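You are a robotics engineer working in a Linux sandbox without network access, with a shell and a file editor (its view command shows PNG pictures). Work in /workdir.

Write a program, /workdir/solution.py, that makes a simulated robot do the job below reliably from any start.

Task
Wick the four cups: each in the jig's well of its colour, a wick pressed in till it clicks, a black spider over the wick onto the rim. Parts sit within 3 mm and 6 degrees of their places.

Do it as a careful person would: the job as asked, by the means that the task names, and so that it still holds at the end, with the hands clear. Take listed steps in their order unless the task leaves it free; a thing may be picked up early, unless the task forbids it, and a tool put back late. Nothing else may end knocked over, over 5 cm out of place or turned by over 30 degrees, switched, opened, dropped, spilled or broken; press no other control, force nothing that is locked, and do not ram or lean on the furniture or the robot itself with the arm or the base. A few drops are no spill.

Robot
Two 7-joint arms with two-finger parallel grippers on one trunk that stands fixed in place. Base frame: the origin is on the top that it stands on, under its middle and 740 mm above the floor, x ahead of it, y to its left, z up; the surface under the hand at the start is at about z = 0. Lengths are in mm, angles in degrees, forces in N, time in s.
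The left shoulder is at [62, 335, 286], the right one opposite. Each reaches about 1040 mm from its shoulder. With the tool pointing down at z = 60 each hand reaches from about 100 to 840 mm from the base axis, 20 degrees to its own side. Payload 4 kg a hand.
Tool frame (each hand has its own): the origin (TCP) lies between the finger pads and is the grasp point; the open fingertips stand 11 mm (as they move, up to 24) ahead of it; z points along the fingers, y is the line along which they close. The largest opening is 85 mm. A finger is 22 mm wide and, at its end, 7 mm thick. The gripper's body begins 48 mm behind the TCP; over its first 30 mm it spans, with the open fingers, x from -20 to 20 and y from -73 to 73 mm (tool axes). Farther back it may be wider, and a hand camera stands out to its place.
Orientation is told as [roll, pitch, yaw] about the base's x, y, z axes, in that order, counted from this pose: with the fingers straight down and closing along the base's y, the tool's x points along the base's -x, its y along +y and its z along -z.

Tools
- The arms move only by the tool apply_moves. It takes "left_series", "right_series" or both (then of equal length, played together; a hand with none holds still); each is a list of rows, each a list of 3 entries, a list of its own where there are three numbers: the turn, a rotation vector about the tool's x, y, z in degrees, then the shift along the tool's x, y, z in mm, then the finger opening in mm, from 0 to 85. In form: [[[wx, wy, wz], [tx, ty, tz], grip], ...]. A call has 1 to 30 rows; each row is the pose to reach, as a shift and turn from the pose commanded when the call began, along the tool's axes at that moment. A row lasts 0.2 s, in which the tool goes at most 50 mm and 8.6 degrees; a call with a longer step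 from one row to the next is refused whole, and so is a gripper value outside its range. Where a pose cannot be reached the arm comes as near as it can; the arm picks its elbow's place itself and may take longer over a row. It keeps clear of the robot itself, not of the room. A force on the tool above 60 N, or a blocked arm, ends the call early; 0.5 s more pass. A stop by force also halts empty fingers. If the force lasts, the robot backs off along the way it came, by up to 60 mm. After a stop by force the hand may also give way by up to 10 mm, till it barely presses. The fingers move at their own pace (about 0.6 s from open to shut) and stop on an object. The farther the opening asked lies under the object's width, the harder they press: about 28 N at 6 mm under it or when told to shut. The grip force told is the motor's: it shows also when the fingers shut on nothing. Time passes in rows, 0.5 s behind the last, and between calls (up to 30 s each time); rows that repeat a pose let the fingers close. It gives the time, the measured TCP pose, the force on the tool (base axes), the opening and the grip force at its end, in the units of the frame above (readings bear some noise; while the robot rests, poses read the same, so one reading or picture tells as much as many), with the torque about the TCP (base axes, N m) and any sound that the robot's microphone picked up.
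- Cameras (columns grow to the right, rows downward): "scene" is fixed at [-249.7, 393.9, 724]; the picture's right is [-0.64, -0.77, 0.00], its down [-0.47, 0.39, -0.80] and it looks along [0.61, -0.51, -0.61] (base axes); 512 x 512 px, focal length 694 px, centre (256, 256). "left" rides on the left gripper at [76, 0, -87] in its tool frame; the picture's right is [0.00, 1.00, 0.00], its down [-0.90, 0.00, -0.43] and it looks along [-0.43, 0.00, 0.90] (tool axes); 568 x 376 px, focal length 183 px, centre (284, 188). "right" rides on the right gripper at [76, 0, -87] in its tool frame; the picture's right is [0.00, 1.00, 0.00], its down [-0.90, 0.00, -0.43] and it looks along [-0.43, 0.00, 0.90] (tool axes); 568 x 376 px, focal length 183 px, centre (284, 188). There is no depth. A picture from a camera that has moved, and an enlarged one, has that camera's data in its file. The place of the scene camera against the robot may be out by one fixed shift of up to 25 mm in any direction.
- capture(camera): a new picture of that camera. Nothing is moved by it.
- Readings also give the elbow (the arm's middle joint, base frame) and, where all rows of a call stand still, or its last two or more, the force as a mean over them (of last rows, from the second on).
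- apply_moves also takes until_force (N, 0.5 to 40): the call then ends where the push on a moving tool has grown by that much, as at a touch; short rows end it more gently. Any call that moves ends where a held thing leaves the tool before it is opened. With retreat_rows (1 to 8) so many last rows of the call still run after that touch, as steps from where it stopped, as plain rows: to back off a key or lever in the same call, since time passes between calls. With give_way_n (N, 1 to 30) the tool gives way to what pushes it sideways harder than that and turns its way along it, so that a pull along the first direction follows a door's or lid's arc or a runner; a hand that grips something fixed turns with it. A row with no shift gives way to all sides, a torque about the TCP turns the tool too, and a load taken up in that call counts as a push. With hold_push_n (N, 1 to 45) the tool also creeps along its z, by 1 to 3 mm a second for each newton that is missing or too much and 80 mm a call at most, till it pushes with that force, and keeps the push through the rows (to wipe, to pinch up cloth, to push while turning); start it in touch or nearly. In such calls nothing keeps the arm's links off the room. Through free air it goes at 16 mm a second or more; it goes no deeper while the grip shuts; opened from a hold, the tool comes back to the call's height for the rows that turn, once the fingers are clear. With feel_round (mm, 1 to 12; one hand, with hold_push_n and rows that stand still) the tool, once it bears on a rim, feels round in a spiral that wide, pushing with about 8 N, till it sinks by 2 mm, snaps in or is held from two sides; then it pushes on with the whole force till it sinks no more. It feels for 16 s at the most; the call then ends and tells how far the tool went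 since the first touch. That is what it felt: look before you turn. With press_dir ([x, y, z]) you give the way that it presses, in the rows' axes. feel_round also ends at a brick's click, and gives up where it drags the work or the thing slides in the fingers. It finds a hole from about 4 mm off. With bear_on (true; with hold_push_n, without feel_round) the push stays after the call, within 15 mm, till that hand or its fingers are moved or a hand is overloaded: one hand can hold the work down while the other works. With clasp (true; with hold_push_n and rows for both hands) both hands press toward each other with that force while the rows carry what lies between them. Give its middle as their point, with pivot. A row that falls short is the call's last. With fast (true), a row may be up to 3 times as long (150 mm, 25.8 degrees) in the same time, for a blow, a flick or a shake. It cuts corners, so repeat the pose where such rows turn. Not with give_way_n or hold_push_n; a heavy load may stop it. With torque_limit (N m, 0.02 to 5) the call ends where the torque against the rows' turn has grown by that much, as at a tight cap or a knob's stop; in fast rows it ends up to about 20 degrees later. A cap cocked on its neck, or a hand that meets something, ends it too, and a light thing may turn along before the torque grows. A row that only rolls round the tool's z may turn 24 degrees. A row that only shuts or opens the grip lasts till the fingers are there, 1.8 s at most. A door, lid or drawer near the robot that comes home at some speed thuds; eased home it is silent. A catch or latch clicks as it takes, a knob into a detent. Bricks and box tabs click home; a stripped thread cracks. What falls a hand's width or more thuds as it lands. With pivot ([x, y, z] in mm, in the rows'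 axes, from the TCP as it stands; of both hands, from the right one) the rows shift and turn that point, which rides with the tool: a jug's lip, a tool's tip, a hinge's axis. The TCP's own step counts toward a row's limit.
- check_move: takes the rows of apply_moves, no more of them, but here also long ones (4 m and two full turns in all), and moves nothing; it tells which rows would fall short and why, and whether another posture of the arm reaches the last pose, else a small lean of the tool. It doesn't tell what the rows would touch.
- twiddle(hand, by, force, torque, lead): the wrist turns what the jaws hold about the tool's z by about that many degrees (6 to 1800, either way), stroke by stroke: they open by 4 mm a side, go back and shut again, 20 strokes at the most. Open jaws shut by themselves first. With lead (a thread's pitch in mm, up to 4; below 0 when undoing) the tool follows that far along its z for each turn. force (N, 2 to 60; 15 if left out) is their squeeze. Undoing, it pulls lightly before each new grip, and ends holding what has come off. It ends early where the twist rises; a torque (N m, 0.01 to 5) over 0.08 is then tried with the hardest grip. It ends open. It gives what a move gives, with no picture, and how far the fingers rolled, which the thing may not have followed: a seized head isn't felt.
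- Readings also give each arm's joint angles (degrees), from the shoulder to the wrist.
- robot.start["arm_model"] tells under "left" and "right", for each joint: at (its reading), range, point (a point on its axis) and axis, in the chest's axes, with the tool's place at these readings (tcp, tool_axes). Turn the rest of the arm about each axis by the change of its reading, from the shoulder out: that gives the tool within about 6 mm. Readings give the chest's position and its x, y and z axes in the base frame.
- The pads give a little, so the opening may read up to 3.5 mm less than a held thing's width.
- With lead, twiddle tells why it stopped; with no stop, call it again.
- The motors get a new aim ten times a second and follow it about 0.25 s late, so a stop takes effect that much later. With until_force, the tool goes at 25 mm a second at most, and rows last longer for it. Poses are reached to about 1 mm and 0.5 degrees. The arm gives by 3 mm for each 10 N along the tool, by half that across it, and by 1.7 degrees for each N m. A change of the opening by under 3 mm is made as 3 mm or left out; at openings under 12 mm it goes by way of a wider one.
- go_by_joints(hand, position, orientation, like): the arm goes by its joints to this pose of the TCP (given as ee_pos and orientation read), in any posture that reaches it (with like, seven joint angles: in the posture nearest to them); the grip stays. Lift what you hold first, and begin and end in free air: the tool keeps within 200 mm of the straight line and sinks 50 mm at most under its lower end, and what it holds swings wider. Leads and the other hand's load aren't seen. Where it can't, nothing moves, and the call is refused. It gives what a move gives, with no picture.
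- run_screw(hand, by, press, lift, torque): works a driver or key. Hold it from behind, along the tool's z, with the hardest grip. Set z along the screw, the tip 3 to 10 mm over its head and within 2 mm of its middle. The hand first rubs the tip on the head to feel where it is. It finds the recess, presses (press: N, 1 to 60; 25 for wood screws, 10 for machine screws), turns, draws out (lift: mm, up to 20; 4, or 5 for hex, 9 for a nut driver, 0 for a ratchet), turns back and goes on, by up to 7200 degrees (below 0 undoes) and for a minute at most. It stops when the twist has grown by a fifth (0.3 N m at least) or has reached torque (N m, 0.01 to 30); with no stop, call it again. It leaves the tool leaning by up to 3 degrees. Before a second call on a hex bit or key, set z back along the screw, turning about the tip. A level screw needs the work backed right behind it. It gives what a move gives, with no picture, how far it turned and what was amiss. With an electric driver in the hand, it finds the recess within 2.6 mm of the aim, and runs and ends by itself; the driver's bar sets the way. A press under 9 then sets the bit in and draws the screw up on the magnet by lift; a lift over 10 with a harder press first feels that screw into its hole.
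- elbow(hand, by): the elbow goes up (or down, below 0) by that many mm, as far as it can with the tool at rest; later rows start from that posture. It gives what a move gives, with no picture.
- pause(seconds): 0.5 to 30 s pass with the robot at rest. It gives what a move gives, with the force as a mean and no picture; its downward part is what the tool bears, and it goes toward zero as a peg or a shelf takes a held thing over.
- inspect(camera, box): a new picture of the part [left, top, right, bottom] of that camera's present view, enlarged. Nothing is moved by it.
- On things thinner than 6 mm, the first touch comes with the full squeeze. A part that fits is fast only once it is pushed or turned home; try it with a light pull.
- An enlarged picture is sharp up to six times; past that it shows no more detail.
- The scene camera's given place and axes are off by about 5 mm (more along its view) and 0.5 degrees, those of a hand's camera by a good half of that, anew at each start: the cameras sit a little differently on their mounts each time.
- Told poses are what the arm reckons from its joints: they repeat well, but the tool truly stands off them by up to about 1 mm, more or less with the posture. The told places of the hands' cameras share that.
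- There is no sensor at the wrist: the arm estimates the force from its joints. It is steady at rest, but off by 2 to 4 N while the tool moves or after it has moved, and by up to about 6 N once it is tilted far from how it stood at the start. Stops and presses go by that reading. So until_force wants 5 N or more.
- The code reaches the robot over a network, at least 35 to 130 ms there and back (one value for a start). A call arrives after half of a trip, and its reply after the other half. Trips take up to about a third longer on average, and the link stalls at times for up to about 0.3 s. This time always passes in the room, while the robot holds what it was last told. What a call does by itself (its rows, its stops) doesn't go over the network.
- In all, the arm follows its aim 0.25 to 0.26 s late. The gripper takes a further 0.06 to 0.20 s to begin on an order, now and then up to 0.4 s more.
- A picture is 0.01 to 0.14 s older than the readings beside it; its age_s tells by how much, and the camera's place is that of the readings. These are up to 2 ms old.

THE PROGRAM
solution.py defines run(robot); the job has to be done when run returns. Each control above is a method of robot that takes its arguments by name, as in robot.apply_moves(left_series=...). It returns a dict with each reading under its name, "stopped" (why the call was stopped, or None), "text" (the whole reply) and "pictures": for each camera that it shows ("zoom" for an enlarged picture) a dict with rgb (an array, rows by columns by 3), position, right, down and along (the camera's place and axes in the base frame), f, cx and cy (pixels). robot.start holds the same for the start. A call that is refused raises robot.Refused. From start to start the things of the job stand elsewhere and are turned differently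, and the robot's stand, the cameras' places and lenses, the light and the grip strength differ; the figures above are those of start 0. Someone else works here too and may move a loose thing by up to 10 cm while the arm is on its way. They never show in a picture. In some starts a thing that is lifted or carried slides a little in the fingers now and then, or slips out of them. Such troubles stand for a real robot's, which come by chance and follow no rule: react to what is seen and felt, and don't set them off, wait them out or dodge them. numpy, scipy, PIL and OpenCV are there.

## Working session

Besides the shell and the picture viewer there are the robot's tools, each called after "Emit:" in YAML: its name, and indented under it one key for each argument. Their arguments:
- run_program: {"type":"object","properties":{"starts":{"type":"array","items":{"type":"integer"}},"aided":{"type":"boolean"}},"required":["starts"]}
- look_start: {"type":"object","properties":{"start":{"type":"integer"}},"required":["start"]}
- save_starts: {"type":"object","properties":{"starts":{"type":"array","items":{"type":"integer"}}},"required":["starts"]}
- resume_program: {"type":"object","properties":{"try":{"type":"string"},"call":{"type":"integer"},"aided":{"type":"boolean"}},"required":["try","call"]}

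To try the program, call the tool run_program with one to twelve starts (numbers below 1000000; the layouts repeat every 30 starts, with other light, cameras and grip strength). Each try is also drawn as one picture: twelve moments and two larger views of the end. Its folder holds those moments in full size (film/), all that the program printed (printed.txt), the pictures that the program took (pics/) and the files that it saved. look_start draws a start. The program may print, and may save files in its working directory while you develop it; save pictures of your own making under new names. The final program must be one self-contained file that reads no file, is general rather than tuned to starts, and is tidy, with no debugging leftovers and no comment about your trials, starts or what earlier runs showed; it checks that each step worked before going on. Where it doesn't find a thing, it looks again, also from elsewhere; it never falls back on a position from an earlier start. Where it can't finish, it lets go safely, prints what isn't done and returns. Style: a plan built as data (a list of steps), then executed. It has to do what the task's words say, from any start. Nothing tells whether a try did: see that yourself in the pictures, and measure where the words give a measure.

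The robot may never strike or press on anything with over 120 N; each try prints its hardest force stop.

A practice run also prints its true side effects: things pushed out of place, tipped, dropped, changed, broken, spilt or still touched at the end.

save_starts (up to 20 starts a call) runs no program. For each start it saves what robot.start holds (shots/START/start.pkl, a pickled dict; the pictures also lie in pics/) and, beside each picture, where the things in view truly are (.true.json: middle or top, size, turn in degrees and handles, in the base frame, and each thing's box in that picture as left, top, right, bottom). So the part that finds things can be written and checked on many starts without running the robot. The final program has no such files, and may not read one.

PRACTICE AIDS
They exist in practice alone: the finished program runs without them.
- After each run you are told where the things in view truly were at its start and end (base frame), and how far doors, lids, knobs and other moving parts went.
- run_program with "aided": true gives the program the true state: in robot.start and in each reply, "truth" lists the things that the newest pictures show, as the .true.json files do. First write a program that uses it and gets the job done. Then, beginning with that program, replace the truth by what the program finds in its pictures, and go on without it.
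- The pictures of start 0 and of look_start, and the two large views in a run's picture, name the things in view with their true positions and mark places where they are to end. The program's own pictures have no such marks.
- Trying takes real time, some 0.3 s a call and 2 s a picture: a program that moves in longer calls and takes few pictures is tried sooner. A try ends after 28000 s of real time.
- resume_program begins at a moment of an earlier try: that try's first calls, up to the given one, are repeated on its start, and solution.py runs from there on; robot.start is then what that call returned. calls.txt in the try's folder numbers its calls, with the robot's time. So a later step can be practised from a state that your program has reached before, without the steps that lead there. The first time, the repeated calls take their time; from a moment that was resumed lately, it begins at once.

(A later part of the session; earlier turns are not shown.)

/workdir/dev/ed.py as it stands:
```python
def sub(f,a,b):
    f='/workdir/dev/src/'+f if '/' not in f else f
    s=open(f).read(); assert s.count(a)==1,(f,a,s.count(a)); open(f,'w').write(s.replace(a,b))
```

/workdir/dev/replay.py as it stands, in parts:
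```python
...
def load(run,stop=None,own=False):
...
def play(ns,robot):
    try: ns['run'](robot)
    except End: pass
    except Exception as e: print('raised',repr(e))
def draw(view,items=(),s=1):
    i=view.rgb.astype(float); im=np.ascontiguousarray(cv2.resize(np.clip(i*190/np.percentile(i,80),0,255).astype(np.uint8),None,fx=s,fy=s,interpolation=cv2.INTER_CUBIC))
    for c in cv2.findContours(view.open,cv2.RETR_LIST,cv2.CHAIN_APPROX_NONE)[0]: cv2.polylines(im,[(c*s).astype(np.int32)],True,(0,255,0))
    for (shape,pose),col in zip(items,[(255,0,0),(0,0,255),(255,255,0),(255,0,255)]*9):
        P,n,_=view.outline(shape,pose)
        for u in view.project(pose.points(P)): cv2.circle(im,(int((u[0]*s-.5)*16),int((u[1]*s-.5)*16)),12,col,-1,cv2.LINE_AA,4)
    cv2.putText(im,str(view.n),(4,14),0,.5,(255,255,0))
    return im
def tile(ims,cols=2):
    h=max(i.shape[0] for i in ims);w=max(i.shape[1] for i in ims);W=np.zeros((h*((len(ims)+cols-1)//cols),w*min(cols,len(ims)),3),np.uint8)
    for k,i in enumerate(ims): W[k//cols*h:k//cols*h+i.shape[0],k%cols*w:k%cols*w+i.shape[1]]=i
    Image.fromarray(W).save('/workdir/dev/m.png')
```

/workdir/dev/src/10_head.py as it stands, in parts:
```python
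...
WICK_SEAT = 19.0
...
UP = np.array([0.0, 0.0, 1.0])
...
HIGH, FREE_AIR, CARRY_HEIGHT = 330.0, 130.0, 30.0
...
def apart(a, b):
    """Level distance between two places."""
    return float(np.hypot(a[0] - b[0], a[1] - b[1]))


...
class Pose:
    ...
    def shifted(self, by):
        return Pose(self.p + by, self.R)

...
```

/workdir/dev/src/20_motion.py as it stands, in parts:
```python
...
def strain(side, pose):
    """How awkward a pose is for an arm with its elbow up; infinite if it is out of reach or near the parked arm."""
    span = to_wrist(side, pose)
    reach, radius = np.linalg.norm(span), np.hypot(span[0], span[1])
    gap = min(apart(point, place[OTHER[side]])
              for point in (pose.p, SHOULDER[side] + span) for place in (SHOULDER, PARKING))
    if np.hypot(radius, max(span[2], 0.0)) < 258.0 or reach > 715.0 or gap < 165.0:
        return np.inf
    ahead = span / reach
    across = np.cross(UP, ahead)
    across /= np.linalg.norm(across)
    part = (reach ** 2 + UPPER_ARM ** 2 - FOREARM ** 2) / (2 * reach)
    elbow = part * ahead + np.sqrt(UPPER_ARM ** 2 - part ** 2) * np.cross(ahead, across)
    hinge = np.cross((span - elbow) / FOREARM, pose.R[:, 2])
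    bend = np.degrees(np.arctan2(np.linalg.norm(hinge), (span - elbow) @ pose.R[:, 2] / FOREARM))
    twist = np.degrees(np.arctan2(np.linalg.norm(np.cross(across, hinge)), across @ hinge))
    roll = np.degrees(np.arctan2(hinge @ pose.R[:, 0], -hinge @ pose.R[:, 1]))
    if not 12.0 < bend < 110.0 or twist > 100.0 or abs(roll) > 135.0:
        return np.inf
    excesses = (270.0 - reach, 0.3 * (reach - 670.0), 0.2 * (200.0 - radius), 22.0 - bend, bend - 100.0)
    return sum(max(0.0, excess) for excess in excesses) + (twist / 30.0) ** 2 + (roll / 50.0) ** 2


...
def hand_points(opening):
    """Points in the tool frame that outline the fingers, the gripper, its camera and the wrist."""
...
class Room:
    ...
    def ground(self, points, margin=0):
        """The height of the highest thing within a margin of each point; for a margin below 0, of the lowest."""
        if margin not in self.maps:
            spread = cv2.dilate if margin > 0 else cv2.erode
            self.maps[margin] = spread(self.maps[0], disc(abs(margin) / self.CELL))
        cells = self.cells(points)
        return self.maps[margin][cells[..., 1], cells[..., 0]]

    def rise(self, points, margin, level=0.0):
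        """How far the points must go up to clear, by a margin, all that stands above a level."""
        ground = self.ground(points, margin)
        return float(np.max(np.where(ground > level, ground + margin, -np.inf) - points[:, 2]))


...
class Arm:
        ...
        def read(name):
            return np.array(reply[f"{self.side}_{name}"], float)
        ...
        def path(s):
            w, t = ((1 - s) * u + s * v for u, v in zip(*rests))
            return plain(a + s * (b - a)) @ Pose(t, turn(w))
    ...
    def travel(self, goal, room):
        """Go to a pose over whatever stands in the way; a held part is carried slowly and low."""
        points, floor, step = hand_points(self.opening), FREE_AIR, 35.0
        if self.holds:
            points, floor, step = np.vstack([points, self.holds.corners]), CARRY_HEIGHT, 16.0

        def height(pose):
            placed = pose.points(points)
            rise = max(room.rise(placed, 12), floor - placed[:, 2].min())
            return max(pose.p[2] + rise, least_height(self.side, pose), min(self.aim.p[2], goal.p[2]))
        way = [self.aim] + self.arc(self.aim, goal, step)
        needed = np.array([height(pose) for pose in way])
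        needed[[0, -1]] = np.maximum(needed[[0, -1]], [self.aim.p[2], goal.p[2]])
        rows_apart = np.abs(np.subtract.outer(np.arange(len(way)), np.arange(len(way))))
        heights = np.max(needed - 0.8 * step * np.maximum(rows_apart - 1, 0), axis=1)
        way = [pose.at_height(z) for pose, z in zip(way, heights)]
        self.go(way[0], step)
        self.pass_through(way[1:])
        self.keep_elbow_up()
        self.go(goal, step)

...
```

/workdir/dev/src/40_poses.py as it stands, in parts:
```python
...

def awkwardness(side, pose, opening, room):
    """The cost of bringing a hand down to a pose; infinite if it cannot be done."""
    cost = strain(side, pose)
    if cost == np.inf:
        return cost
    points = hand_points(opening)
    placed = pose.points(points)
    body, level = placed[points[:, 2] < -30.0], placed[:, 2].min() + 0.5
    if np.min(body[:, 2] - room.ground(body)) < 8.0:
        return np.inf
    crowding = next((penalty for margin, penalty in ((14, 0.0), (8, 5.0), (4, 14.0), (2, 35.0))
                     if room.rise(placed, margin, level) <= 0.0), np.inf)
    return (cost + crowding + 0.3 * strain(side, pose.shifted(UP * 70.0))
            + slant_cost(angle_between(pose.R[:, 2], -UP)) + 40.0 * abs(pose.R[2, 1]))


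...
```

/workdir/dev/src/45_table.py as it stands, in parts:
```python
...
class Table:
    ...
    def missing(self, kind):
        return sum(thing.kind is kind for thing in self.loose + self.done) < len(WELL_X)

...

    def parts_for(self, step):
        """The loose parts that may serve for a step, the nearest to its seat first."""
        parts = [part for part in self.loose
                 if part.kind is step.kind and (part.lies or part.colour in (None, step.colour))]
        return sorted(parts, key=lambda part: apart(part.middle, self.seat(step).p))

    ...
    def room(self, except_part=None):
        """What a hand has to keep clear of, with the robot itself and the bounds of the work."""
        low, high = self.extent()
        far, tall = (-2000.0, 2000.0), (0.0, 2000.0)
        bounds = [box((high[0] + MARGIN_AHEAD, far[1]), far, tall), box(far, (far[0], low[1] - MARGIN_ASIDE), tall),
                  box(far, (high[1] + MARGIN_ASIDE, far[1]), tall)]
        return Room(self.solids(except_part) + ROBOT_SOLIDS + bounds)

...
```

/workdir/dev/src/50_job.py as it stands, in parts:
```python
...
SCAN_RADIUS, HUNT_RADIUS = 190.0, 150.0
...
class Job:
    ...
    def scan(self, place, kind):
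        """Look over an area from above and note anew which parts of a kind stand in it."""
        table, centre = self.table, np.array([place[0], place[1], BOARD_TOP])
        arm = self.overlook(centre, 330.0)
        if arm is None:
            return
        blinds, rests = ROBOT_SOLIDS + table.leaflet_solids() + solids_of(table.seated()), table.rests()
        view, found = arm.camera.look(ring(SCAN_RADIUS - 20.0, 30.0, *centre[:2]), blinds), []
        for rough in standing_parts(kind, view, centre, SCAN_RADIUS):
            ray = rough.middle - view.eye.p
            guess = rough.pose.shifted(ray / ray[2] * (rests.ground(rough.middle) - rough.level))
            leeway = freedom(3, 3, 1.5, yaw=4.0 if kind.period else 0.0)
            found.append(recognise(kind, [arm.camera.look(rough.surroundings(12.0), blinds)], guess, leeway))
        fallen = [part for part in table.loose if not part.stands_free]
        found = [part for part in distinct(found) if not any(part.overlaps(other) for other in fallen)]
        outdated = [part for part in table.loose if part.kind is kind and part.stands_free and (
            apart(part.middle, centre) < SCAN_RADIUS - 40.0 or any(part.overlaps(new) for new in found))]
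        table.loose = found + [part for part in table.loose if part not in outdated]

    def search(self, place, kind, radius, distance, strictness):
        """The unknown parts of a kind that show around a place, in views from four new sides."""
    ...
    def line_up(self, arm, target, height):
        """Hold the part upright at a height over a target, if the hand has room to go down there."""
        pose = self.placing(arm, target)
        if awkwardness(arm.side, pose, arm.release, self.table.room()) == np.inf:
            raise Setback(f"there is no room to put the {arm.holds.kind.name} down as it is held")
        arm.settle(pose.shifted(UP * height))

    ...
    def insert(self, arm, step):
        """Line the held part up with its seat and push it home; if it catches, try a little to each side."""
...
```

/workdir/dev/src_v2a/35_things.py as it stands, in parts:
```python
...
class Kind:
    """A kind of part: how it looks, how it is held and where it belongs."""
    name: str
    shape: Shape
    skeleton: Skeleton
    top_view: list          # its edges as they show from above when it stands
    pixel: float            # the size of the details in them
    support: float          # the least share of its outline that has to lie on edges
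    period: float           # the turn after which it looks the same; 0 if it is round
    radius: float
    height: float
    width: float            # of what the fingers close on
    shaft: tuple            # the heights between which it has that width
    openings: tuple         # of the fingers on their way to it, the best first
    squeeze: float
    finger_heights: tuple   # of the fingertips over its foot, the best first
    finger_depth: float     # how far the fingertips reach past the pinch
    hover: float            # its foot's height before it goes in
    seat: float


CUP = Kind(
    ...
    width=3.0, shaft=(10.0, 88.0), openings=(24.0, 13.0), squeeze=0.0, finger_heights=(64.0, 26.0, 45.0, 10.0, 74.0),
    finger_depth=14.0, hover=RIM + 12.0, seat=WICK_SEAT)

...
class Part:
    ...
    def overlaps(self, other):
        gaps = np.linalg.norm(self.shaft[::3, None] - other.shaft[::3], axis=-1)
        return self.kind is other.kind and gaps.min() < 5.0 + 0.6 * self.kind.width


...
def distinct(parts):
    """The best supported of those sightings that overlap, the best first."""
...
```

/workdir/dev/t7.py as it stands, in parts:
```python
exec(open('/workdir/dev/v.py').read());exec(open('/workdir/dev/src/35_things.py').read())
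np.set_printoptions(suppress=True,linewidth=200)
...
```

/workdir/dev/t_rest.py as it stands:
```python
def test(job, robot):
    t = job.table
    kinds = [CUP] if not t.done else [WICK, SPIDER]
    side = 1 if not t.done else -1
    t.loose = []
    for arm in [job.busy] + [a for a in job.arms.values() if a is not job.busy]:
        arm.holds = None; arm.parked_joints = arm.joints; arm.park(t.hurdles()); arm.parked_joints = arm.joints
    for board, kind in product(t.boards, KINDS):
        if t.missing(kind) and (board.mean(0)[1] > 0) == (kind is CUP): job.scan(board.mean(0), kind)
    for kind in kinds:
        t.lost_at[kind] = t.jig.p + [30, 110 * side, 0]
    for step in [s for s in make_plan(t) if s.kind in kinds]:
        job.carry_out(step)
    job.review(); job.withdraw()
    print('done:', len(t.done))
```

View /workdir/dev/m.png

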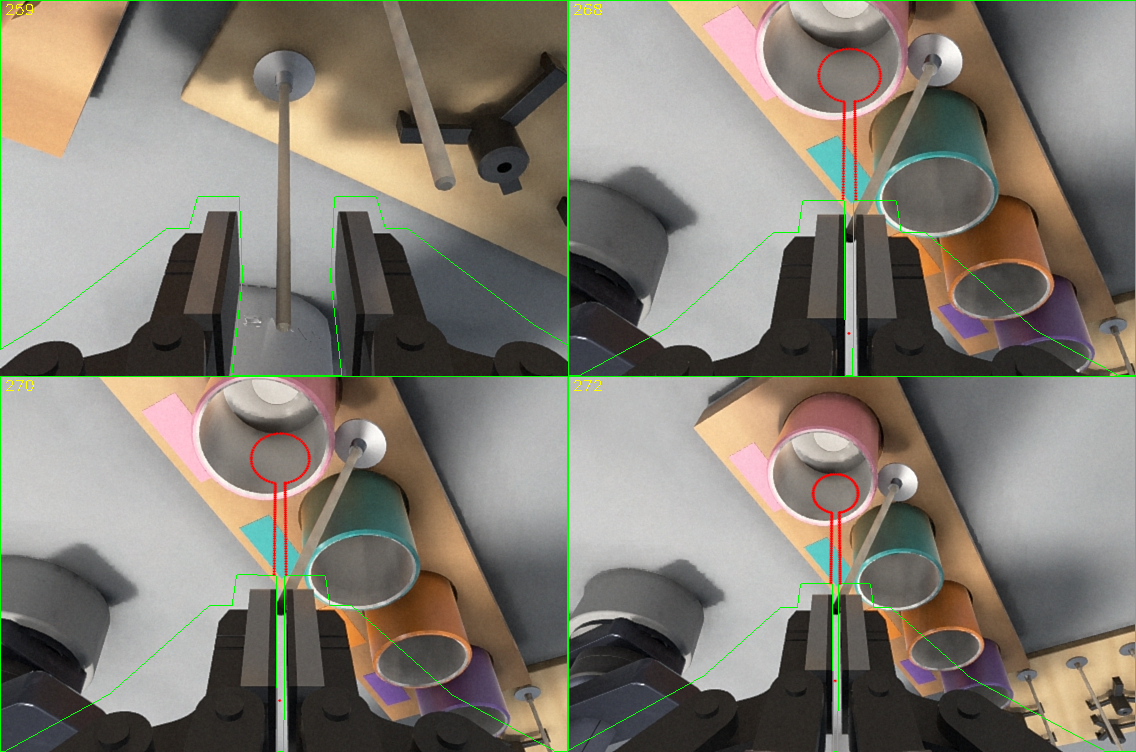

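```bash
cd /workdir; python3 - <<'E'
import sys; sys.path.insert(0,'/workdir/dev')
from replay import *
ns,r=load('042_start32',stop=572,own=True)
V0=ns['View']; keep={}
sp=ns['standing_parts']
def sp2(kind,view,centre,radius):
    out=sp(kind,view,centre,radius); keep[view.n]=(view,centre,out); return out
ns['standing_parts']=sp2
play(ns,r)
ims=[]
S=ns['SPIDER']; true=ns['upright'](218.2,13.9,0,20)
for n in sorted(keep)[-2:]:
    view,centre,out=keep[n]; print(n,centre,[(np.round(p.pose.p),round(p.support,2)) for p in out],view.eye.p)
    pl=ns['likely_places'](view,S.top_view,4,centre,190,S.pixel,np.arange(0,120,6.),10); print([np.round(np.r_[p.p[:2],p.yaw]) for p in pl])
    s=ns['fit'](S.shape,true,[view],ns['freedom'](2,2,1,yaw=5)); print(s.support,s.seen,s.pose.p)
    ims.append(draw(view,[(S.shape,true)]))
print(sorted(ns['VIEWS']))
for n in sorted(ns['VIEWS'])[-6:]:
    if n not in keep: ims.append(draw(ns['VIEWS'][n],[(S.shape,true)]))
tile(ims[:6],2)
E
```

```text
With the cup for the purple well: the left hand: stopped in row 7 (left hand): the held thing left the tool; the commanded pose is now the measured one.
With the spider for the pink well: there is no room to put the spider down as it is held.
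541 [217.5  13.9   8. ] [] [236.6  63.1 332.3]
[array([191., -14.,  42.]), array([295.,  66.,  36.]), array([270.,  76., 108.]), array([338., -87.,   0.]), array([209., -26.,  36.]), array([203., -26.,  30.]), array([330., -87.,   0.]), array([211., -76.,  96.]), array([197., -87.,   0.]), array([221., -87.,   0.])]
0.4338624432136449 1.0 [218.4  15.1   0.6]
571 [218.1  13.9   8. ] [] [236.8  62.7 332.1]
[array([196., -15.,  48.]), array([298.,  67.,  42.]), array([334., -87.,   0.]), array([206., -25.,  30.]), array([213., -77.,  96.]), array([207., -31.,  30.]), array([275.,  75., 108.]), array([343., -87.,   0.]), array([269.,  76., 108.]), array([203., -87.,   0.])]
0.421512416192119 1.0 [217.9  14.8   0.8]
[451, 467, 469, 473, 481, 486, 488, 503, 505, 507, 509, 511, 515, 523, 528, 530, 541, 544, 547, 550, 554, 559, 563, 567, 571]
```

View /workdir/dev/m.png

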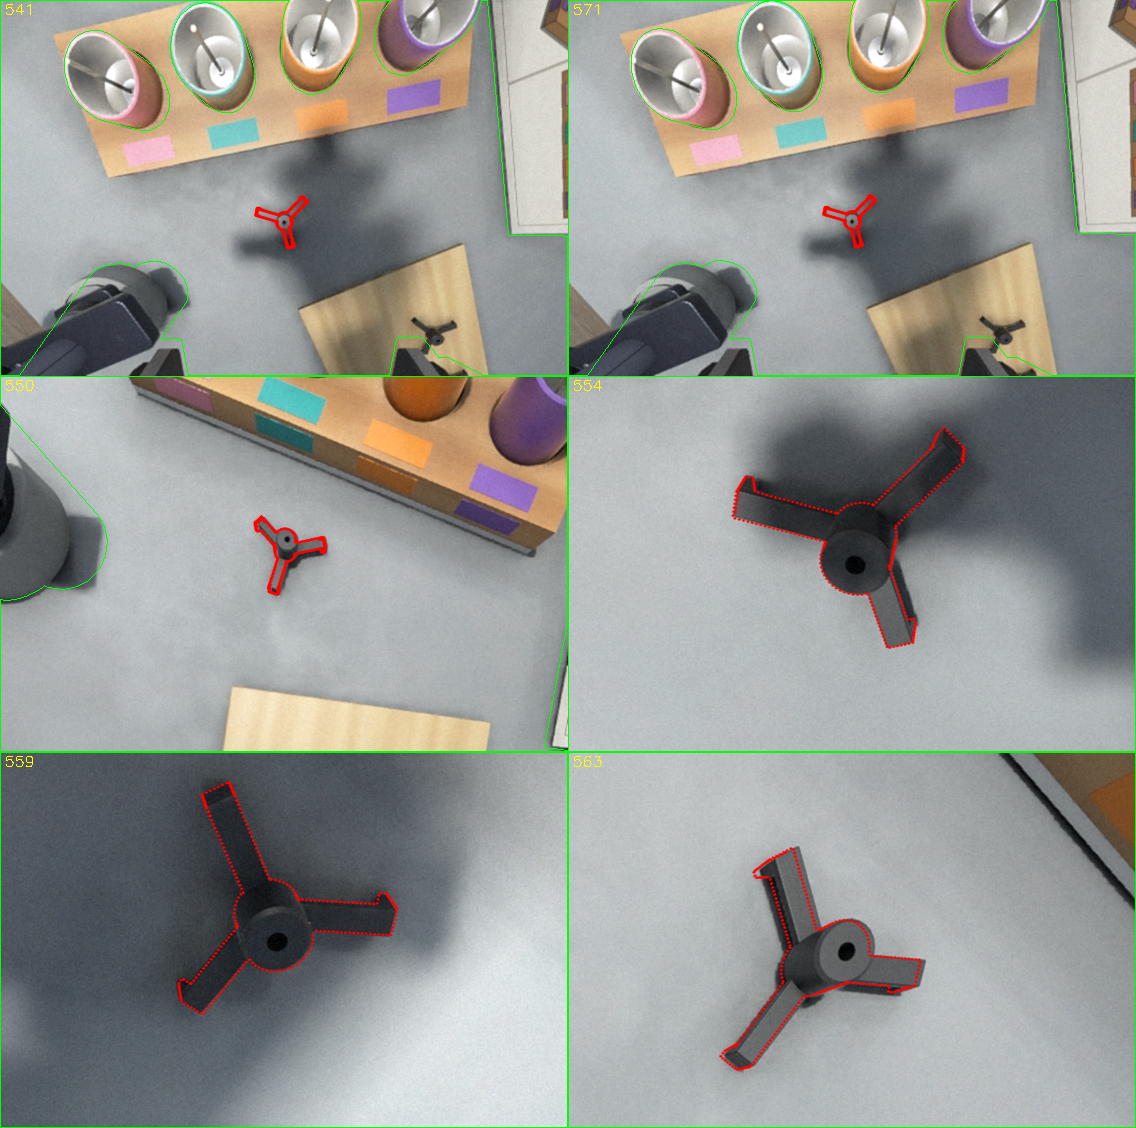

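```bash
cd /workdir; grep -h "in hand" runs/*/dev.log | head -2; python3 - <<'E'
import glob,re,numpy as np
for f in sorted(glob.glob('/workdir/runs/*/dev.log')):
    L=open(f).read().split('\n')
    for i,l in enumerate(L):
        m=re.search(r'in hand.*shift \[(.*?)\].*turn \[(.*?)\]',l)
        if m:
            a=np.array(m[1].split(),float); b=np.array(m[2].split(),float)
            if np.abs(a).max()>3 or np.abs(b).max()>4: print(f.split('/')[3],l[:120], [x.split()[3:5] for x in L[max(0,i-6):i] if ' measure ' in x][-1:])
        if 'left the tool' in l and 'STOP' in l or 'does not sit in' in l: print(f.split('/')[3],l[:170])
E
```

```text
 110.9 p036 in hand shift [-0.6  0.5  0.9] turn [-0.2  0.4 -0.1]
 151.5 p047 in hand shift [0.1 0.4 0.6] turn [-0.2  0.2  0. ]
010_start0  111.2 p034     STOP stopped in row 14 (left hand): the held thing left the tool; the commanded pose is now the [372.   55.8  98.7] 46.0
010_start25  297.8 p075 in hand shift [ 0.3  0.5 -3.1] turn [ 0.6 -0.8 -0. ] [['wick@[', '165.6']]
010_start25  486.4 p111 in hand shift [0.3 1.  0.4] turn [ 0.3  0.4 -7.1] [['spider@[', '188.1']]
010_start7  238.1 p063     STOP stopped in row 19 (left hand): the held thing left the tool; the commanded pose is now the [376.2  90.7  99.5] 45.2
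010_start7  564.6 p135     STOP stopped in row 19 (right hand): the held thing left the tool; the commanded pose is now th [447.6 -90.3  68.5] 8.5
012_start104  153.6 p151     STOP stopped in row 9 (left hand): the held thing left the tool; the commanded pose is now the  [353.8 108.6  85.3] 45.1
012_start104  556.1 p529 in hand shift [ 0.2 -0.1 -1.8] turn [ 0.7 -0.1 -7.8] [['spider@[', '334.5']]
012_start105  318.3 p289   ! the wick does not sit in the fingers as it should
012_start108  122.3 p106 in hand shift [0.4 0.7 3.1] turn [-0.2 -0.2 -0. ] [['pink', 'cup@[294.1']]
012_start111  450.3 p415 in hand shift [-0.5 -0.4 -1.1] turn [-0.1 -0.4  4.7] [['spider@[', '300.5']]
012_start111  493.4 p453 in hand shift [ 0.6 -0.6  0.3] turn [0.2 0.9 9.3] [['spider@[', '392.1']]
012_start111  577.3 p528 in hand shift [-0.3 -0.2 -1.5] turn [ 0.3  0.5 -7. ] [['spider@[337.2', '-57.6']]
012_start17  640.5 p564 in hand shift [0.3 0.  0.2] turn [-0.3  0.3  7.7] [['spider@[', '393.1']]
012_start17  726.3 p638 in hand shift [-0.4  0.4  0.3] turn [ 1.3 -0.7 -7.9] [['spider@[', '395.8']]
012_start17  797.6 p702 in hand shift [-0.   0.1  0.1] turn [ 0.3  0.5 -6.5] [['spider@[', '398.3']]
012_start17  986.4 p876 in hand shift [1.  0.2 0.1] turn [ 0.5  0.2 -7.9] [['spider@[274.2', '-72.4']]
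012_start20  258.5 p220 in hand shift [-0.2 -0.8  4.4] turn [0.1 0.4 0. ] [['teal', 'cup@[280.6']]
012_start20  516.0 p446 in hand shift [0.3 0.3 0.8] turn [ 0.5  0.2 -5.9] [['spider@[', '227.9']]
012_start20  702.0 p601 in hand shift [-0.6  0.5 -0.2] turn [-0.4  0.5 -7. ] [['spider@[', '269.6']]
012_start26  123.1 p107     STOP stopped in row 8 (left hand): the held thing left the tool; the commanded pose is now the  [294.9 138.2  86.8] 46.5
012_start26  298.9 p269 in hand shift [ 0.  -0.4  6.2] turn [ 0.2  0.1 -0.1] [['teal', 'cup@[305.']]
012_start29  580.4 p545     STOP stopped in row 9 (right hand): the held thing left the tool; the commanded pose is now the [ 348.2 -407.    68.7] 8.4
012_start3  597.5 p696     STOP stopped in row 11 (right hand): the held thing left the tool; the commanded pose is now th [ 300.1 -144.2   67.5] 7.2
012_start3  631.6 p729 in hand shift [ 0.6 -0.   0.6] turn [-0.1  0.6  7.9] [['spider@[', '300.8']]
013_start11  114.8 p108 in hand shift [ 1.1 -0.9  4.7] turn [ 0.4  0.4 -0. ] [['pink', 'cup@[249.9']]
013_start11  150.1 p144     STOP stopped in row 9 (left hand): the held thing left the tool; the commanded pose is now the  [274.3 138.7  84.8] 44.9
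013_start8  317.5 p294     STOP stopped in row 7 (right hand): the held thing left the tool; the commanded pose is now the [ 345.5 -143.5  149.4] 0.0
036_start3  179.5 p250     STOP stopped in row 9 (left hand): the held thing left the tool; the commanded pose is now the  [318.5 182.7  98.7] 44.7
039_start27  345.8 p105 in hand shift [-3.5 -0.3  4.5] turn [ 3.5 -1.1 -0. ] [['orange', 'cup@[333.7']]
042_start32  126.5 p105     STOP stopped in row 7 (left hand): the held thing left the tool; the commanded pose is now the  [364.3 275.2  86.9] 45.9
042_start32  803.2 p647 in hand shift [-0.4 -0.  -0.6] turn [ 0.3  0.6 -8.3] [['spider@[', '238.7']]
042_start42  146.7 p140 in hand shift [ 1.1 -0.3  8.8] turn [-0.5 -0.3  0. ] [['purple', 'cup@[315.8']]
042_start42  290.2 p272   ! the wick does not sit in the fingers as it should
042_start42  497.4 p458 in hand shift [-0.1  0.   0.3] turn [ 0.1 -0.6  4.8] [['spider@[', '239.4']]
042_start50  281.7 p261 in hand shift [ 0.6  0.4 -3.3] turn [-0.1 -0.3  0.1] [['wick@[', '170.1']]
```

```bash
cd /workdir; python3 - <<'E'
exec(open('/workdir/dev/ed.py').read())
sub('40_poses.py','''def awkwardness(side, pose, opening, room):
    """The cost of bringing a hand down to a pose; infinite if it cannot be done."""
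    cost = strain(side, pose)
    if cost == np.inf:
        return cost
    points = hand_points(opening)
    placed = pose.points(points)
    body, level = placed[points[:, 2] < -30.0], placed[:, 2].min() + 0.5
    if np.min(body[:, 2] - room.ground(body)) < 8.0:
        return np.inf
    crowding = next((penalty for margin, penalty in ((14, 0.0), (8, 5.0), (4, 14.0), (2, 35.0))
                     if room.rise(placed, margin, level) <= 0.0), np.inf)
    return (cost + crowding + 0.3 * strain(side, pose.shifted(UP * 70.0))
''','''def crowding(pose, opening, room):
    """The cost of how near a hand comes to the things round it; infinite if it would touch one."""
    points = hand_points(opening)
    placed = pose.points(points)
    body, level = placed[points[:, 2] < -30.0], placed[:, 2].min() + 0.5
    if np.min(body[:, 2] - room.ground(body)) < 8.0:
        return np.inf
    return next((penalty for margin, penalty in ((14, 0.0), (8, 5.0), (4, 14.0), (2, 35.0))
                 if room.rise(placed, margin, level) <= 0.0), np.inf)


def awkwardness(side, pose, opening, room):
    """The cost of bringing a hand down to a pose; infinite if it cannot be done."""
    cost = strain(side, pose)
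    if cost == np.inf:
        return cost
    return (cost + crowding(pose, opening, room) + 0.3 * strain(side, pose.shifted(UP * 70.0))
''')
sub('50_job.py','''        if awkwardness(arm.side, pose, arm.release, self.table.room()) == np.inf:''','''        if crowding(pose, arm.release, self.table.room()) == np.inf:''')
sub('20_motion.py','''gap < 165.0:''','''gap < 155.0:''')
sub('20_motion.py','''0.2 * (200.0 - radius), 22.0 - bend, bend - 100.0)''','''0.2 * (200.0 - radius), 0.3 * (185.0 - gap),
                22.0 - bend, bend - 100.0)''')
sub('20_motion.py','''            points, floor, step = np.vstack([points, self.holds.corners]), CARRY_HEIGHT, 16.0
''','''            slide = self.holds.kind.slide
            points, floor, step = np.vstack([points, self.holds.corners + UP * slide]), CARRY_HEIGHT - slide, 16.0
''')
sub('35_things.py','''    hover: float            # its foot's height before it goes in
    seat: float
''','''    hover: float            # its foot's height before it goes in
    seat: float
    slide: float = 0.0      # the room that it needs under it in case it slides down in the fingers
''')
sub('35_things.py','''seat=WICK_SEAT)''','''seat=WICK_SEAT, slide=20.0)''')
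sub('50_job.py','''        fallen = [part for part in table.loose if not part.stands_free]
        found = [part for part in distinct(found) if not any(part.overlaps(other) for other in fallen)]
        outdated = [part for part in table.loose if part.kind is kind and part.stands_free and (
            apart(part.middle, centre) < SCAN_RADIUS - 40.0 or any(part.overlaps(new) for new in found))]
        table.loose = found + [part for part in table.loose if part not in outdated]
''','''        table.note_standing(kind, distinct(found), centre)
''')
sub('45_table.py','''    def parts_for(self, step):''','''    def note_standing(self, kind, found, centre):
        """Enter the parts that a look showed standing; one too many means that one near its centre has moved."""
        fallen = [part for part in self.loose if not part.stands_free]
        found = [part for part in found if not any(part.overlaps(other) for other in fallen)]
        unseen = [part for part in self.loose if part.kind is kind and part.stands_free]
        self.loose = found + [part for part in self.loose if part not in unseen]
        for part in sorted(unseen, key=lambda part: -apart(part.middle, centre)):
            if self.missing(kind) and not any(part.overlaps(new) for new in found):
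                self.loose.append(part)

    def parts_for(self, step):''')
E
grep -n "SCAN_RADIUS" dev/src/*.py; python3 dev/snap.py dev/t_rest.py 013_start0:381 013_start2:399 013_start8:382 013_start11:403 013_start20:393 013_start23:376 014_start1:189 014_start5:174 014_start9:180 014_start12:194 014_start22:189 014_start27:205
```

```text
dev/src/50_job.py:5:SCAN_RADIUS, HUNT_RADIUS = 190.0, 150.0
dev/src/50_job.py:88:        view, found = arm.camera.look(ring(SCAN_RADIUS - 20.0, 30.0, *centre[:2]), blinds), []
dev/src/50_job.py:89:        for rough in standing_parts(kind, view, centre, SCAN_RADIUS):
1879 solution.py
```

Emit:
resume_program:
  try: "013_start2"
  call: 399

```text
start 2: the program ran to its end; ended at 2042 s after 1095 calls; force stops 0; side effects: none; picture: runs/043_start2/film.png
truly, at the start (base frame, mm): wicking jig middle [256.0, 130.0, 16.0], turned -14.0 degrees; candle cup middle [240.0, 363.0, 38.0], turned -100.0 degrees; wick spider middle [265.0, -190.0, 20.0], turned 21.0 degrees; candle cup middle [342.0, 434.0, 38.0], turned -100.0 degrees; wick spider middle [244.0, -268.0, 20.0], turned -90.0 degrees; candle cup middle [255.0, 449.0, 38.0], turned -100.0 degrees; wick spider middle [336.0, -186.0, 20.0], turned -90.0 degrees; candle cup middle [327.0, 348.0, 38.0], turned -100.0 degrees; wick spider middle [336.0, -268.0, 20.0], turned -90.0 degrees; stiff wick middle [218.0, -117.0, 54.0], turned -90.0 degrees; stiff wick middle [266.0, -117.0, 54.0], turned -90.0 degrees; stiff wick middle [314.0, -117.0, 54.0], turned -90.0 degrees; stiff wick middle [362.0, -117.0, 54.0], turned -90.0 degrees; wicking leaflet middle [543.0, 105.0, 133.0], turned -92.0 degrees; cup board middle [291.0, 398.0, 4.0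], turned -100.0 degrees; wick board middle [290.0, -202.0, 4.0], turned -90.0 degrees
truly, at the end (base frame, mm): wicking jig middle [256.0, 130.0, 16.0], turned -14.0 degrees; candle cup middle [145.0, 166.0, 44.0], turned 171.0 degrees; wick spider middle [214.0, 145.0, 79.0], turned 106.0 degrees; candle cup middle [221.0, 147.0, 44.0], turned -158.0 degrees; wick spider middle [297.0, 134.0, 79.0], turned -14.0 degrees; candle cup middle [296.0, 128.0, 44.0], turned -174.0 degrees; wick spider middle [182.0, 148.0, 47.0], turned -100.0 degrees; candle cup middle [371.0, 110.0, 44.0], turned -144.0 degrees; wick spider middle [372.0, 100.0, 62.0], turned -1.0 degrees; stiff wick middle [221.0, 147.0, 65.0], turned 54.0 degrees; stiff wick middle [456.0, -335.0, 6.0], turned -176.0 degrees; stiff wick middle [296.0, 128.0, 65.0], turned -157.0 degrees; stiff wick middle [372.0, 115.0, 67.0], turned -63.0 degrees; cup board middle [291.0, 398.0, 4.0], turned -100.0 degrees; wick board middle [290.0, -202.0, 4.0], turned -90.0 degrees
With the wick for the pink well: the wick does not sit in the fingers as it should.
While looking about: the right hand: stopped in row 14 (right hand): the arm was blocked (upper arm on something outside); the commanded pose is now the measured one.
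With the wick for the pink well: the fingers closed on 0 mm, not on the wick.
While looking about: the right hand: stopped in row 11 (right hand): the arm was blocked (upper arm on something outside); the commanded pose is now the measured one.
With the wick for the purple well: the right hand: stopped in row 10 (right hand): the arm was blocked (upper arm on something outside); the commanded pose is now the measured one.
With the wick for the purple well: the right hand: stopped in row 6 (right hand): the arm was blocked (upper arm on something outside); the commanded pose is now the measured one.
With the wick for the purple well: the right hand: stopped in row 5 (right hand): the arm was blocked (upper arm on something outside); the commanded pose is now the measured one.
With the wick for the purple well: the right hand: stopped in row 12 (right hand): the arm was blocked (upper arm on something outside); the commanded pose is now the measured one.
With the wick for the purple well: the right hand: stopped in row 8 (right hand): the arm was blocked (upper arm on something outside); the commanded pose is now the measured one.
done: 8
```

Emit:
resume_program:
  try: "014_start27"
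  call: 205

```text
start 27: the program ran to its end; ended at 599 s after 370 calls; force stops 0; side effects: none; picture: runs/044_start27/film.png
truly, at the start (base frame, mm): wicking jig middle [275.0, -47.0, 16.0], turned -90.0 degrees; candle cup middle [278.0, 200.0, 38.0], turned -83.0 degrees; wick spider middle [305.0, -333.0, 20.0], turned -94.0 degrees; candle cup middle [355.0, 298.0, 38.0], turned -83.0 degrees; wick spider middle [292.0, -406.0, 20.0], turned 172.0 degrees; candle cup middle [268.0, 287.0, 38.0], turned -83.0 degrees; wick spider middle [397.0, -338.0, 20.0], turned -94.0 degrees; candle cup middle [365.0, 210.0, 38.0], turned -83.0 degrees; wick spider middle [392.0, -420.0, 20.0], turned -94.0 degrees; stiff wick middle [283.0, -262.0, 54.0], turned -94.0 degrees; stiff wick middle [331.0, -265.0, 54.0], turned -94.0 degrees; stiff wick middle [379.0, -268.0, 54.0], turned -94.0 degrees; stiff wick middle [427.0, -271.0, 54.0], turned -94.0 degrees; wicking leaflet middle [593.0, -29.0, 133.0], turned -88.0 degrees; wick board middle [350.0, -351.0, 4.0], turned -94.0 degrees; cup board middle [317.0, 249.0, 4.0], turned -83.0 degrees
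truly, at the end (base frame, mm): wicking jig middle [275.0, -47.0, 16.0], turned -90.0 degrees; candle cup middle [283.0, 70.0, 44.0], turned -94.0 degrees; wick spider middle [305.0, -333.0, 20.0], turned -94.0 degrees; candle cup middle [284.0, -8.0, 44.0], turned -112.0 degrees; wick spider middle [292.0, -406.0, 20.0], turned 172.0 degrees; candle cup middle [283.0, -87.0, 44.0], turned 114.0 degrees; wick spider middle [397.0, -338.0, 20.0], turned -94.0 degrees; candle cup middle [283.0, -164.0, 44.0], turned -58.0 degrees; wick spider middle [392.0, -420.0, 20.0], turned -94.0 degrees; stiff wick middle [283.0, -262.0, 54.0], turned -94.0 degrees; stiff wick middle [331.0, -265.0, 54.0], turned -94.0 degrees; stiff wick middle [379.0, -268.0, 54.0], turned -94.0 degrees; stiff wick middle [427.0, -271.0, 54.0], turned -94.0 degrees; wick board middle [350.0, -351.0, 4.0], turned -94.0 degrees; cup board middle [317.0, 249.0, 4.0], turned -83.0 degrees
done: 4
```

Emit:
resume_program:
  try: "013_start11"
  call: 403

```text
start 11: the program ran to its end; ended at 3083 s after 1843 calls; force stops 0; side effects: stiff wick broken; picture: runs/045_start11/film.png
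truly, at the start (base frame, mm): wicking jig middle [247.0, -7.0, 16.0], turned 141.0 degrees; candle cup middle [250.0, 246.0, 38.0], turned -87.0 degrees; wick spider middle [240.0, -278.0, 20.0], turned -91.0 degrees; candle cup middle [332.0, 339.0, 38.0], turned -87.0 degrees; wick spider middle [239.0, -360.0, 20.0], turned -91.0 degrees; candle cup middle [245.0, 334.0, 38.0], turned -87.0 degrees; wick spider middle [346.0, -283.0, 20.0], turned 49.0 degrees; candle cup middle [338.0, 251.0, 38.0], turned -87.0 degrees; wick spider middle [331.0, -361.0, 20.0], turned -91.0 degrees; stiff wick middle [214.0, -209.0, 54.0], turned -91.0 degrees; stiff wick middle [262.0, -210.0, 54.0], turned -91.0 degrees; stiff wick middle [310.0, -210.0, 54.0], turned -91.0 degrees; stiff wick middle [358.0, -211.0, 54.0], turned -91.0 degrees; wicking leaflet middle [560.0, 16.0, 133.0], turned -90.0 degrees; wick board middle [285.0, -295.0, 4.0], turned -91.0 degrees; cup board middle [291.0, 292.0, 4.0], turned -87.0 degrees
truly, at the end (base frame, mm): wicking jig middle [247.0, -7.0, 16.0], turned 141.0 degrees; candle cup middle [333.0, -87.0, 44.0], turned -110.0 degrees; wick spider middle [340.0, -87.0, 79.0], turned -99.0 degrees; candle cup middle [273.0, -38.0, 44.0], turned -135.0 degrees; wick spider middle [303.0, -289.0, 20.0], turned -44.0 degrees; candle cup middle [212.0, 11.0, 44.0], turned -156.0 degrees; wick spider middle [220.0, -148.0, 12.0], turned 88.0 degrees; candle cup middle [152.0, 60.0, 44.0], turned -140.0 degrees; wick spider middle [358.0, -289.0, 20.0], turned -97.0 degrees; stiff wick middle [455.0, 318.0, 6.0], turned -161.0 degrees; stiff wick middle [152.0, 60.0, 65.0], turned 154.0 degrees; stiff wick middle [319.0, 286.0,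 14.0], turned 16.0 degrees; stiff wick middle [333.0, -87.0, 65.0], turned -120.0 degrees; cup board middle [291.0, 292.0, 4.0], turned -87.0 degrees; wick board middle [285.0, -295.0, 4.0], turned -91.0 degrees
While looking about: the right hand: out of reach.
While looking about: the right hand: stopped in row 12 (right hand): the arm was blocked (upper arm on something outside); the commanded pose is now the measured one.
With the wick for the purple well: the fingers met something beside the wick.
With the wick for the orange well: the fingers closed on 16 mm, not on the wick.
While looking about: the right hand: out of reach.
With the wick for the orange well: the fingers closed on 14 mm, not on the wick.
While looking about: the right hand: out of reach.
With the wick for the orange well: the fingers closed on 13 mm, not on the wick.
With the wick for the teal well: the fingers closed on 0 mm, not on the wick.
While looking about: the right hand: stopped in row 15 (right hand): the arm was blocked (upper arm on something outside); the commanded pose is now the measured one.
With the wick for the teal well: the right hand: stopped in row 5 (right hand): the held thing left the tool; the commanded pose is now the measured one.
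With the wick for the teal well: the fingers closed on 0 mm, not on the wick.
With the wick for the teal well: the right hand: stopped in row 12 (right hand): the held thing left the tool; the commanded pose is now the measured one.
With the spider for the purple well: the spider is no longer where it was.
With the spider for the purple well: the spider is no longer where it was.
With the spider for the purple well: the spider is no longer where it was.
With the spider for the purple well: the fingers closed on 7 mm, not on the spider.
With the spider for the purple well: the fingers closed on 9 mm, not on the spider.
With the spider for the purple well: the spider is no longer where it was.
With the spider for the pink well: the spider is no longer where it was.
While looking about: the right hand: stopped in row 14 (right hand): the arm was blocked (upper arm on something outside); the commanded pose is now the measured one.
With the spider for the pink well: the spider is no longer where it was.
With the spider for the pink well: the spider is no longer where it was.
While looking about: the right hand: stopped in row 6 (right hand): the arm was blocked (upper arm on something outside); the commanded pose is now the measured one.
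done: 7
```

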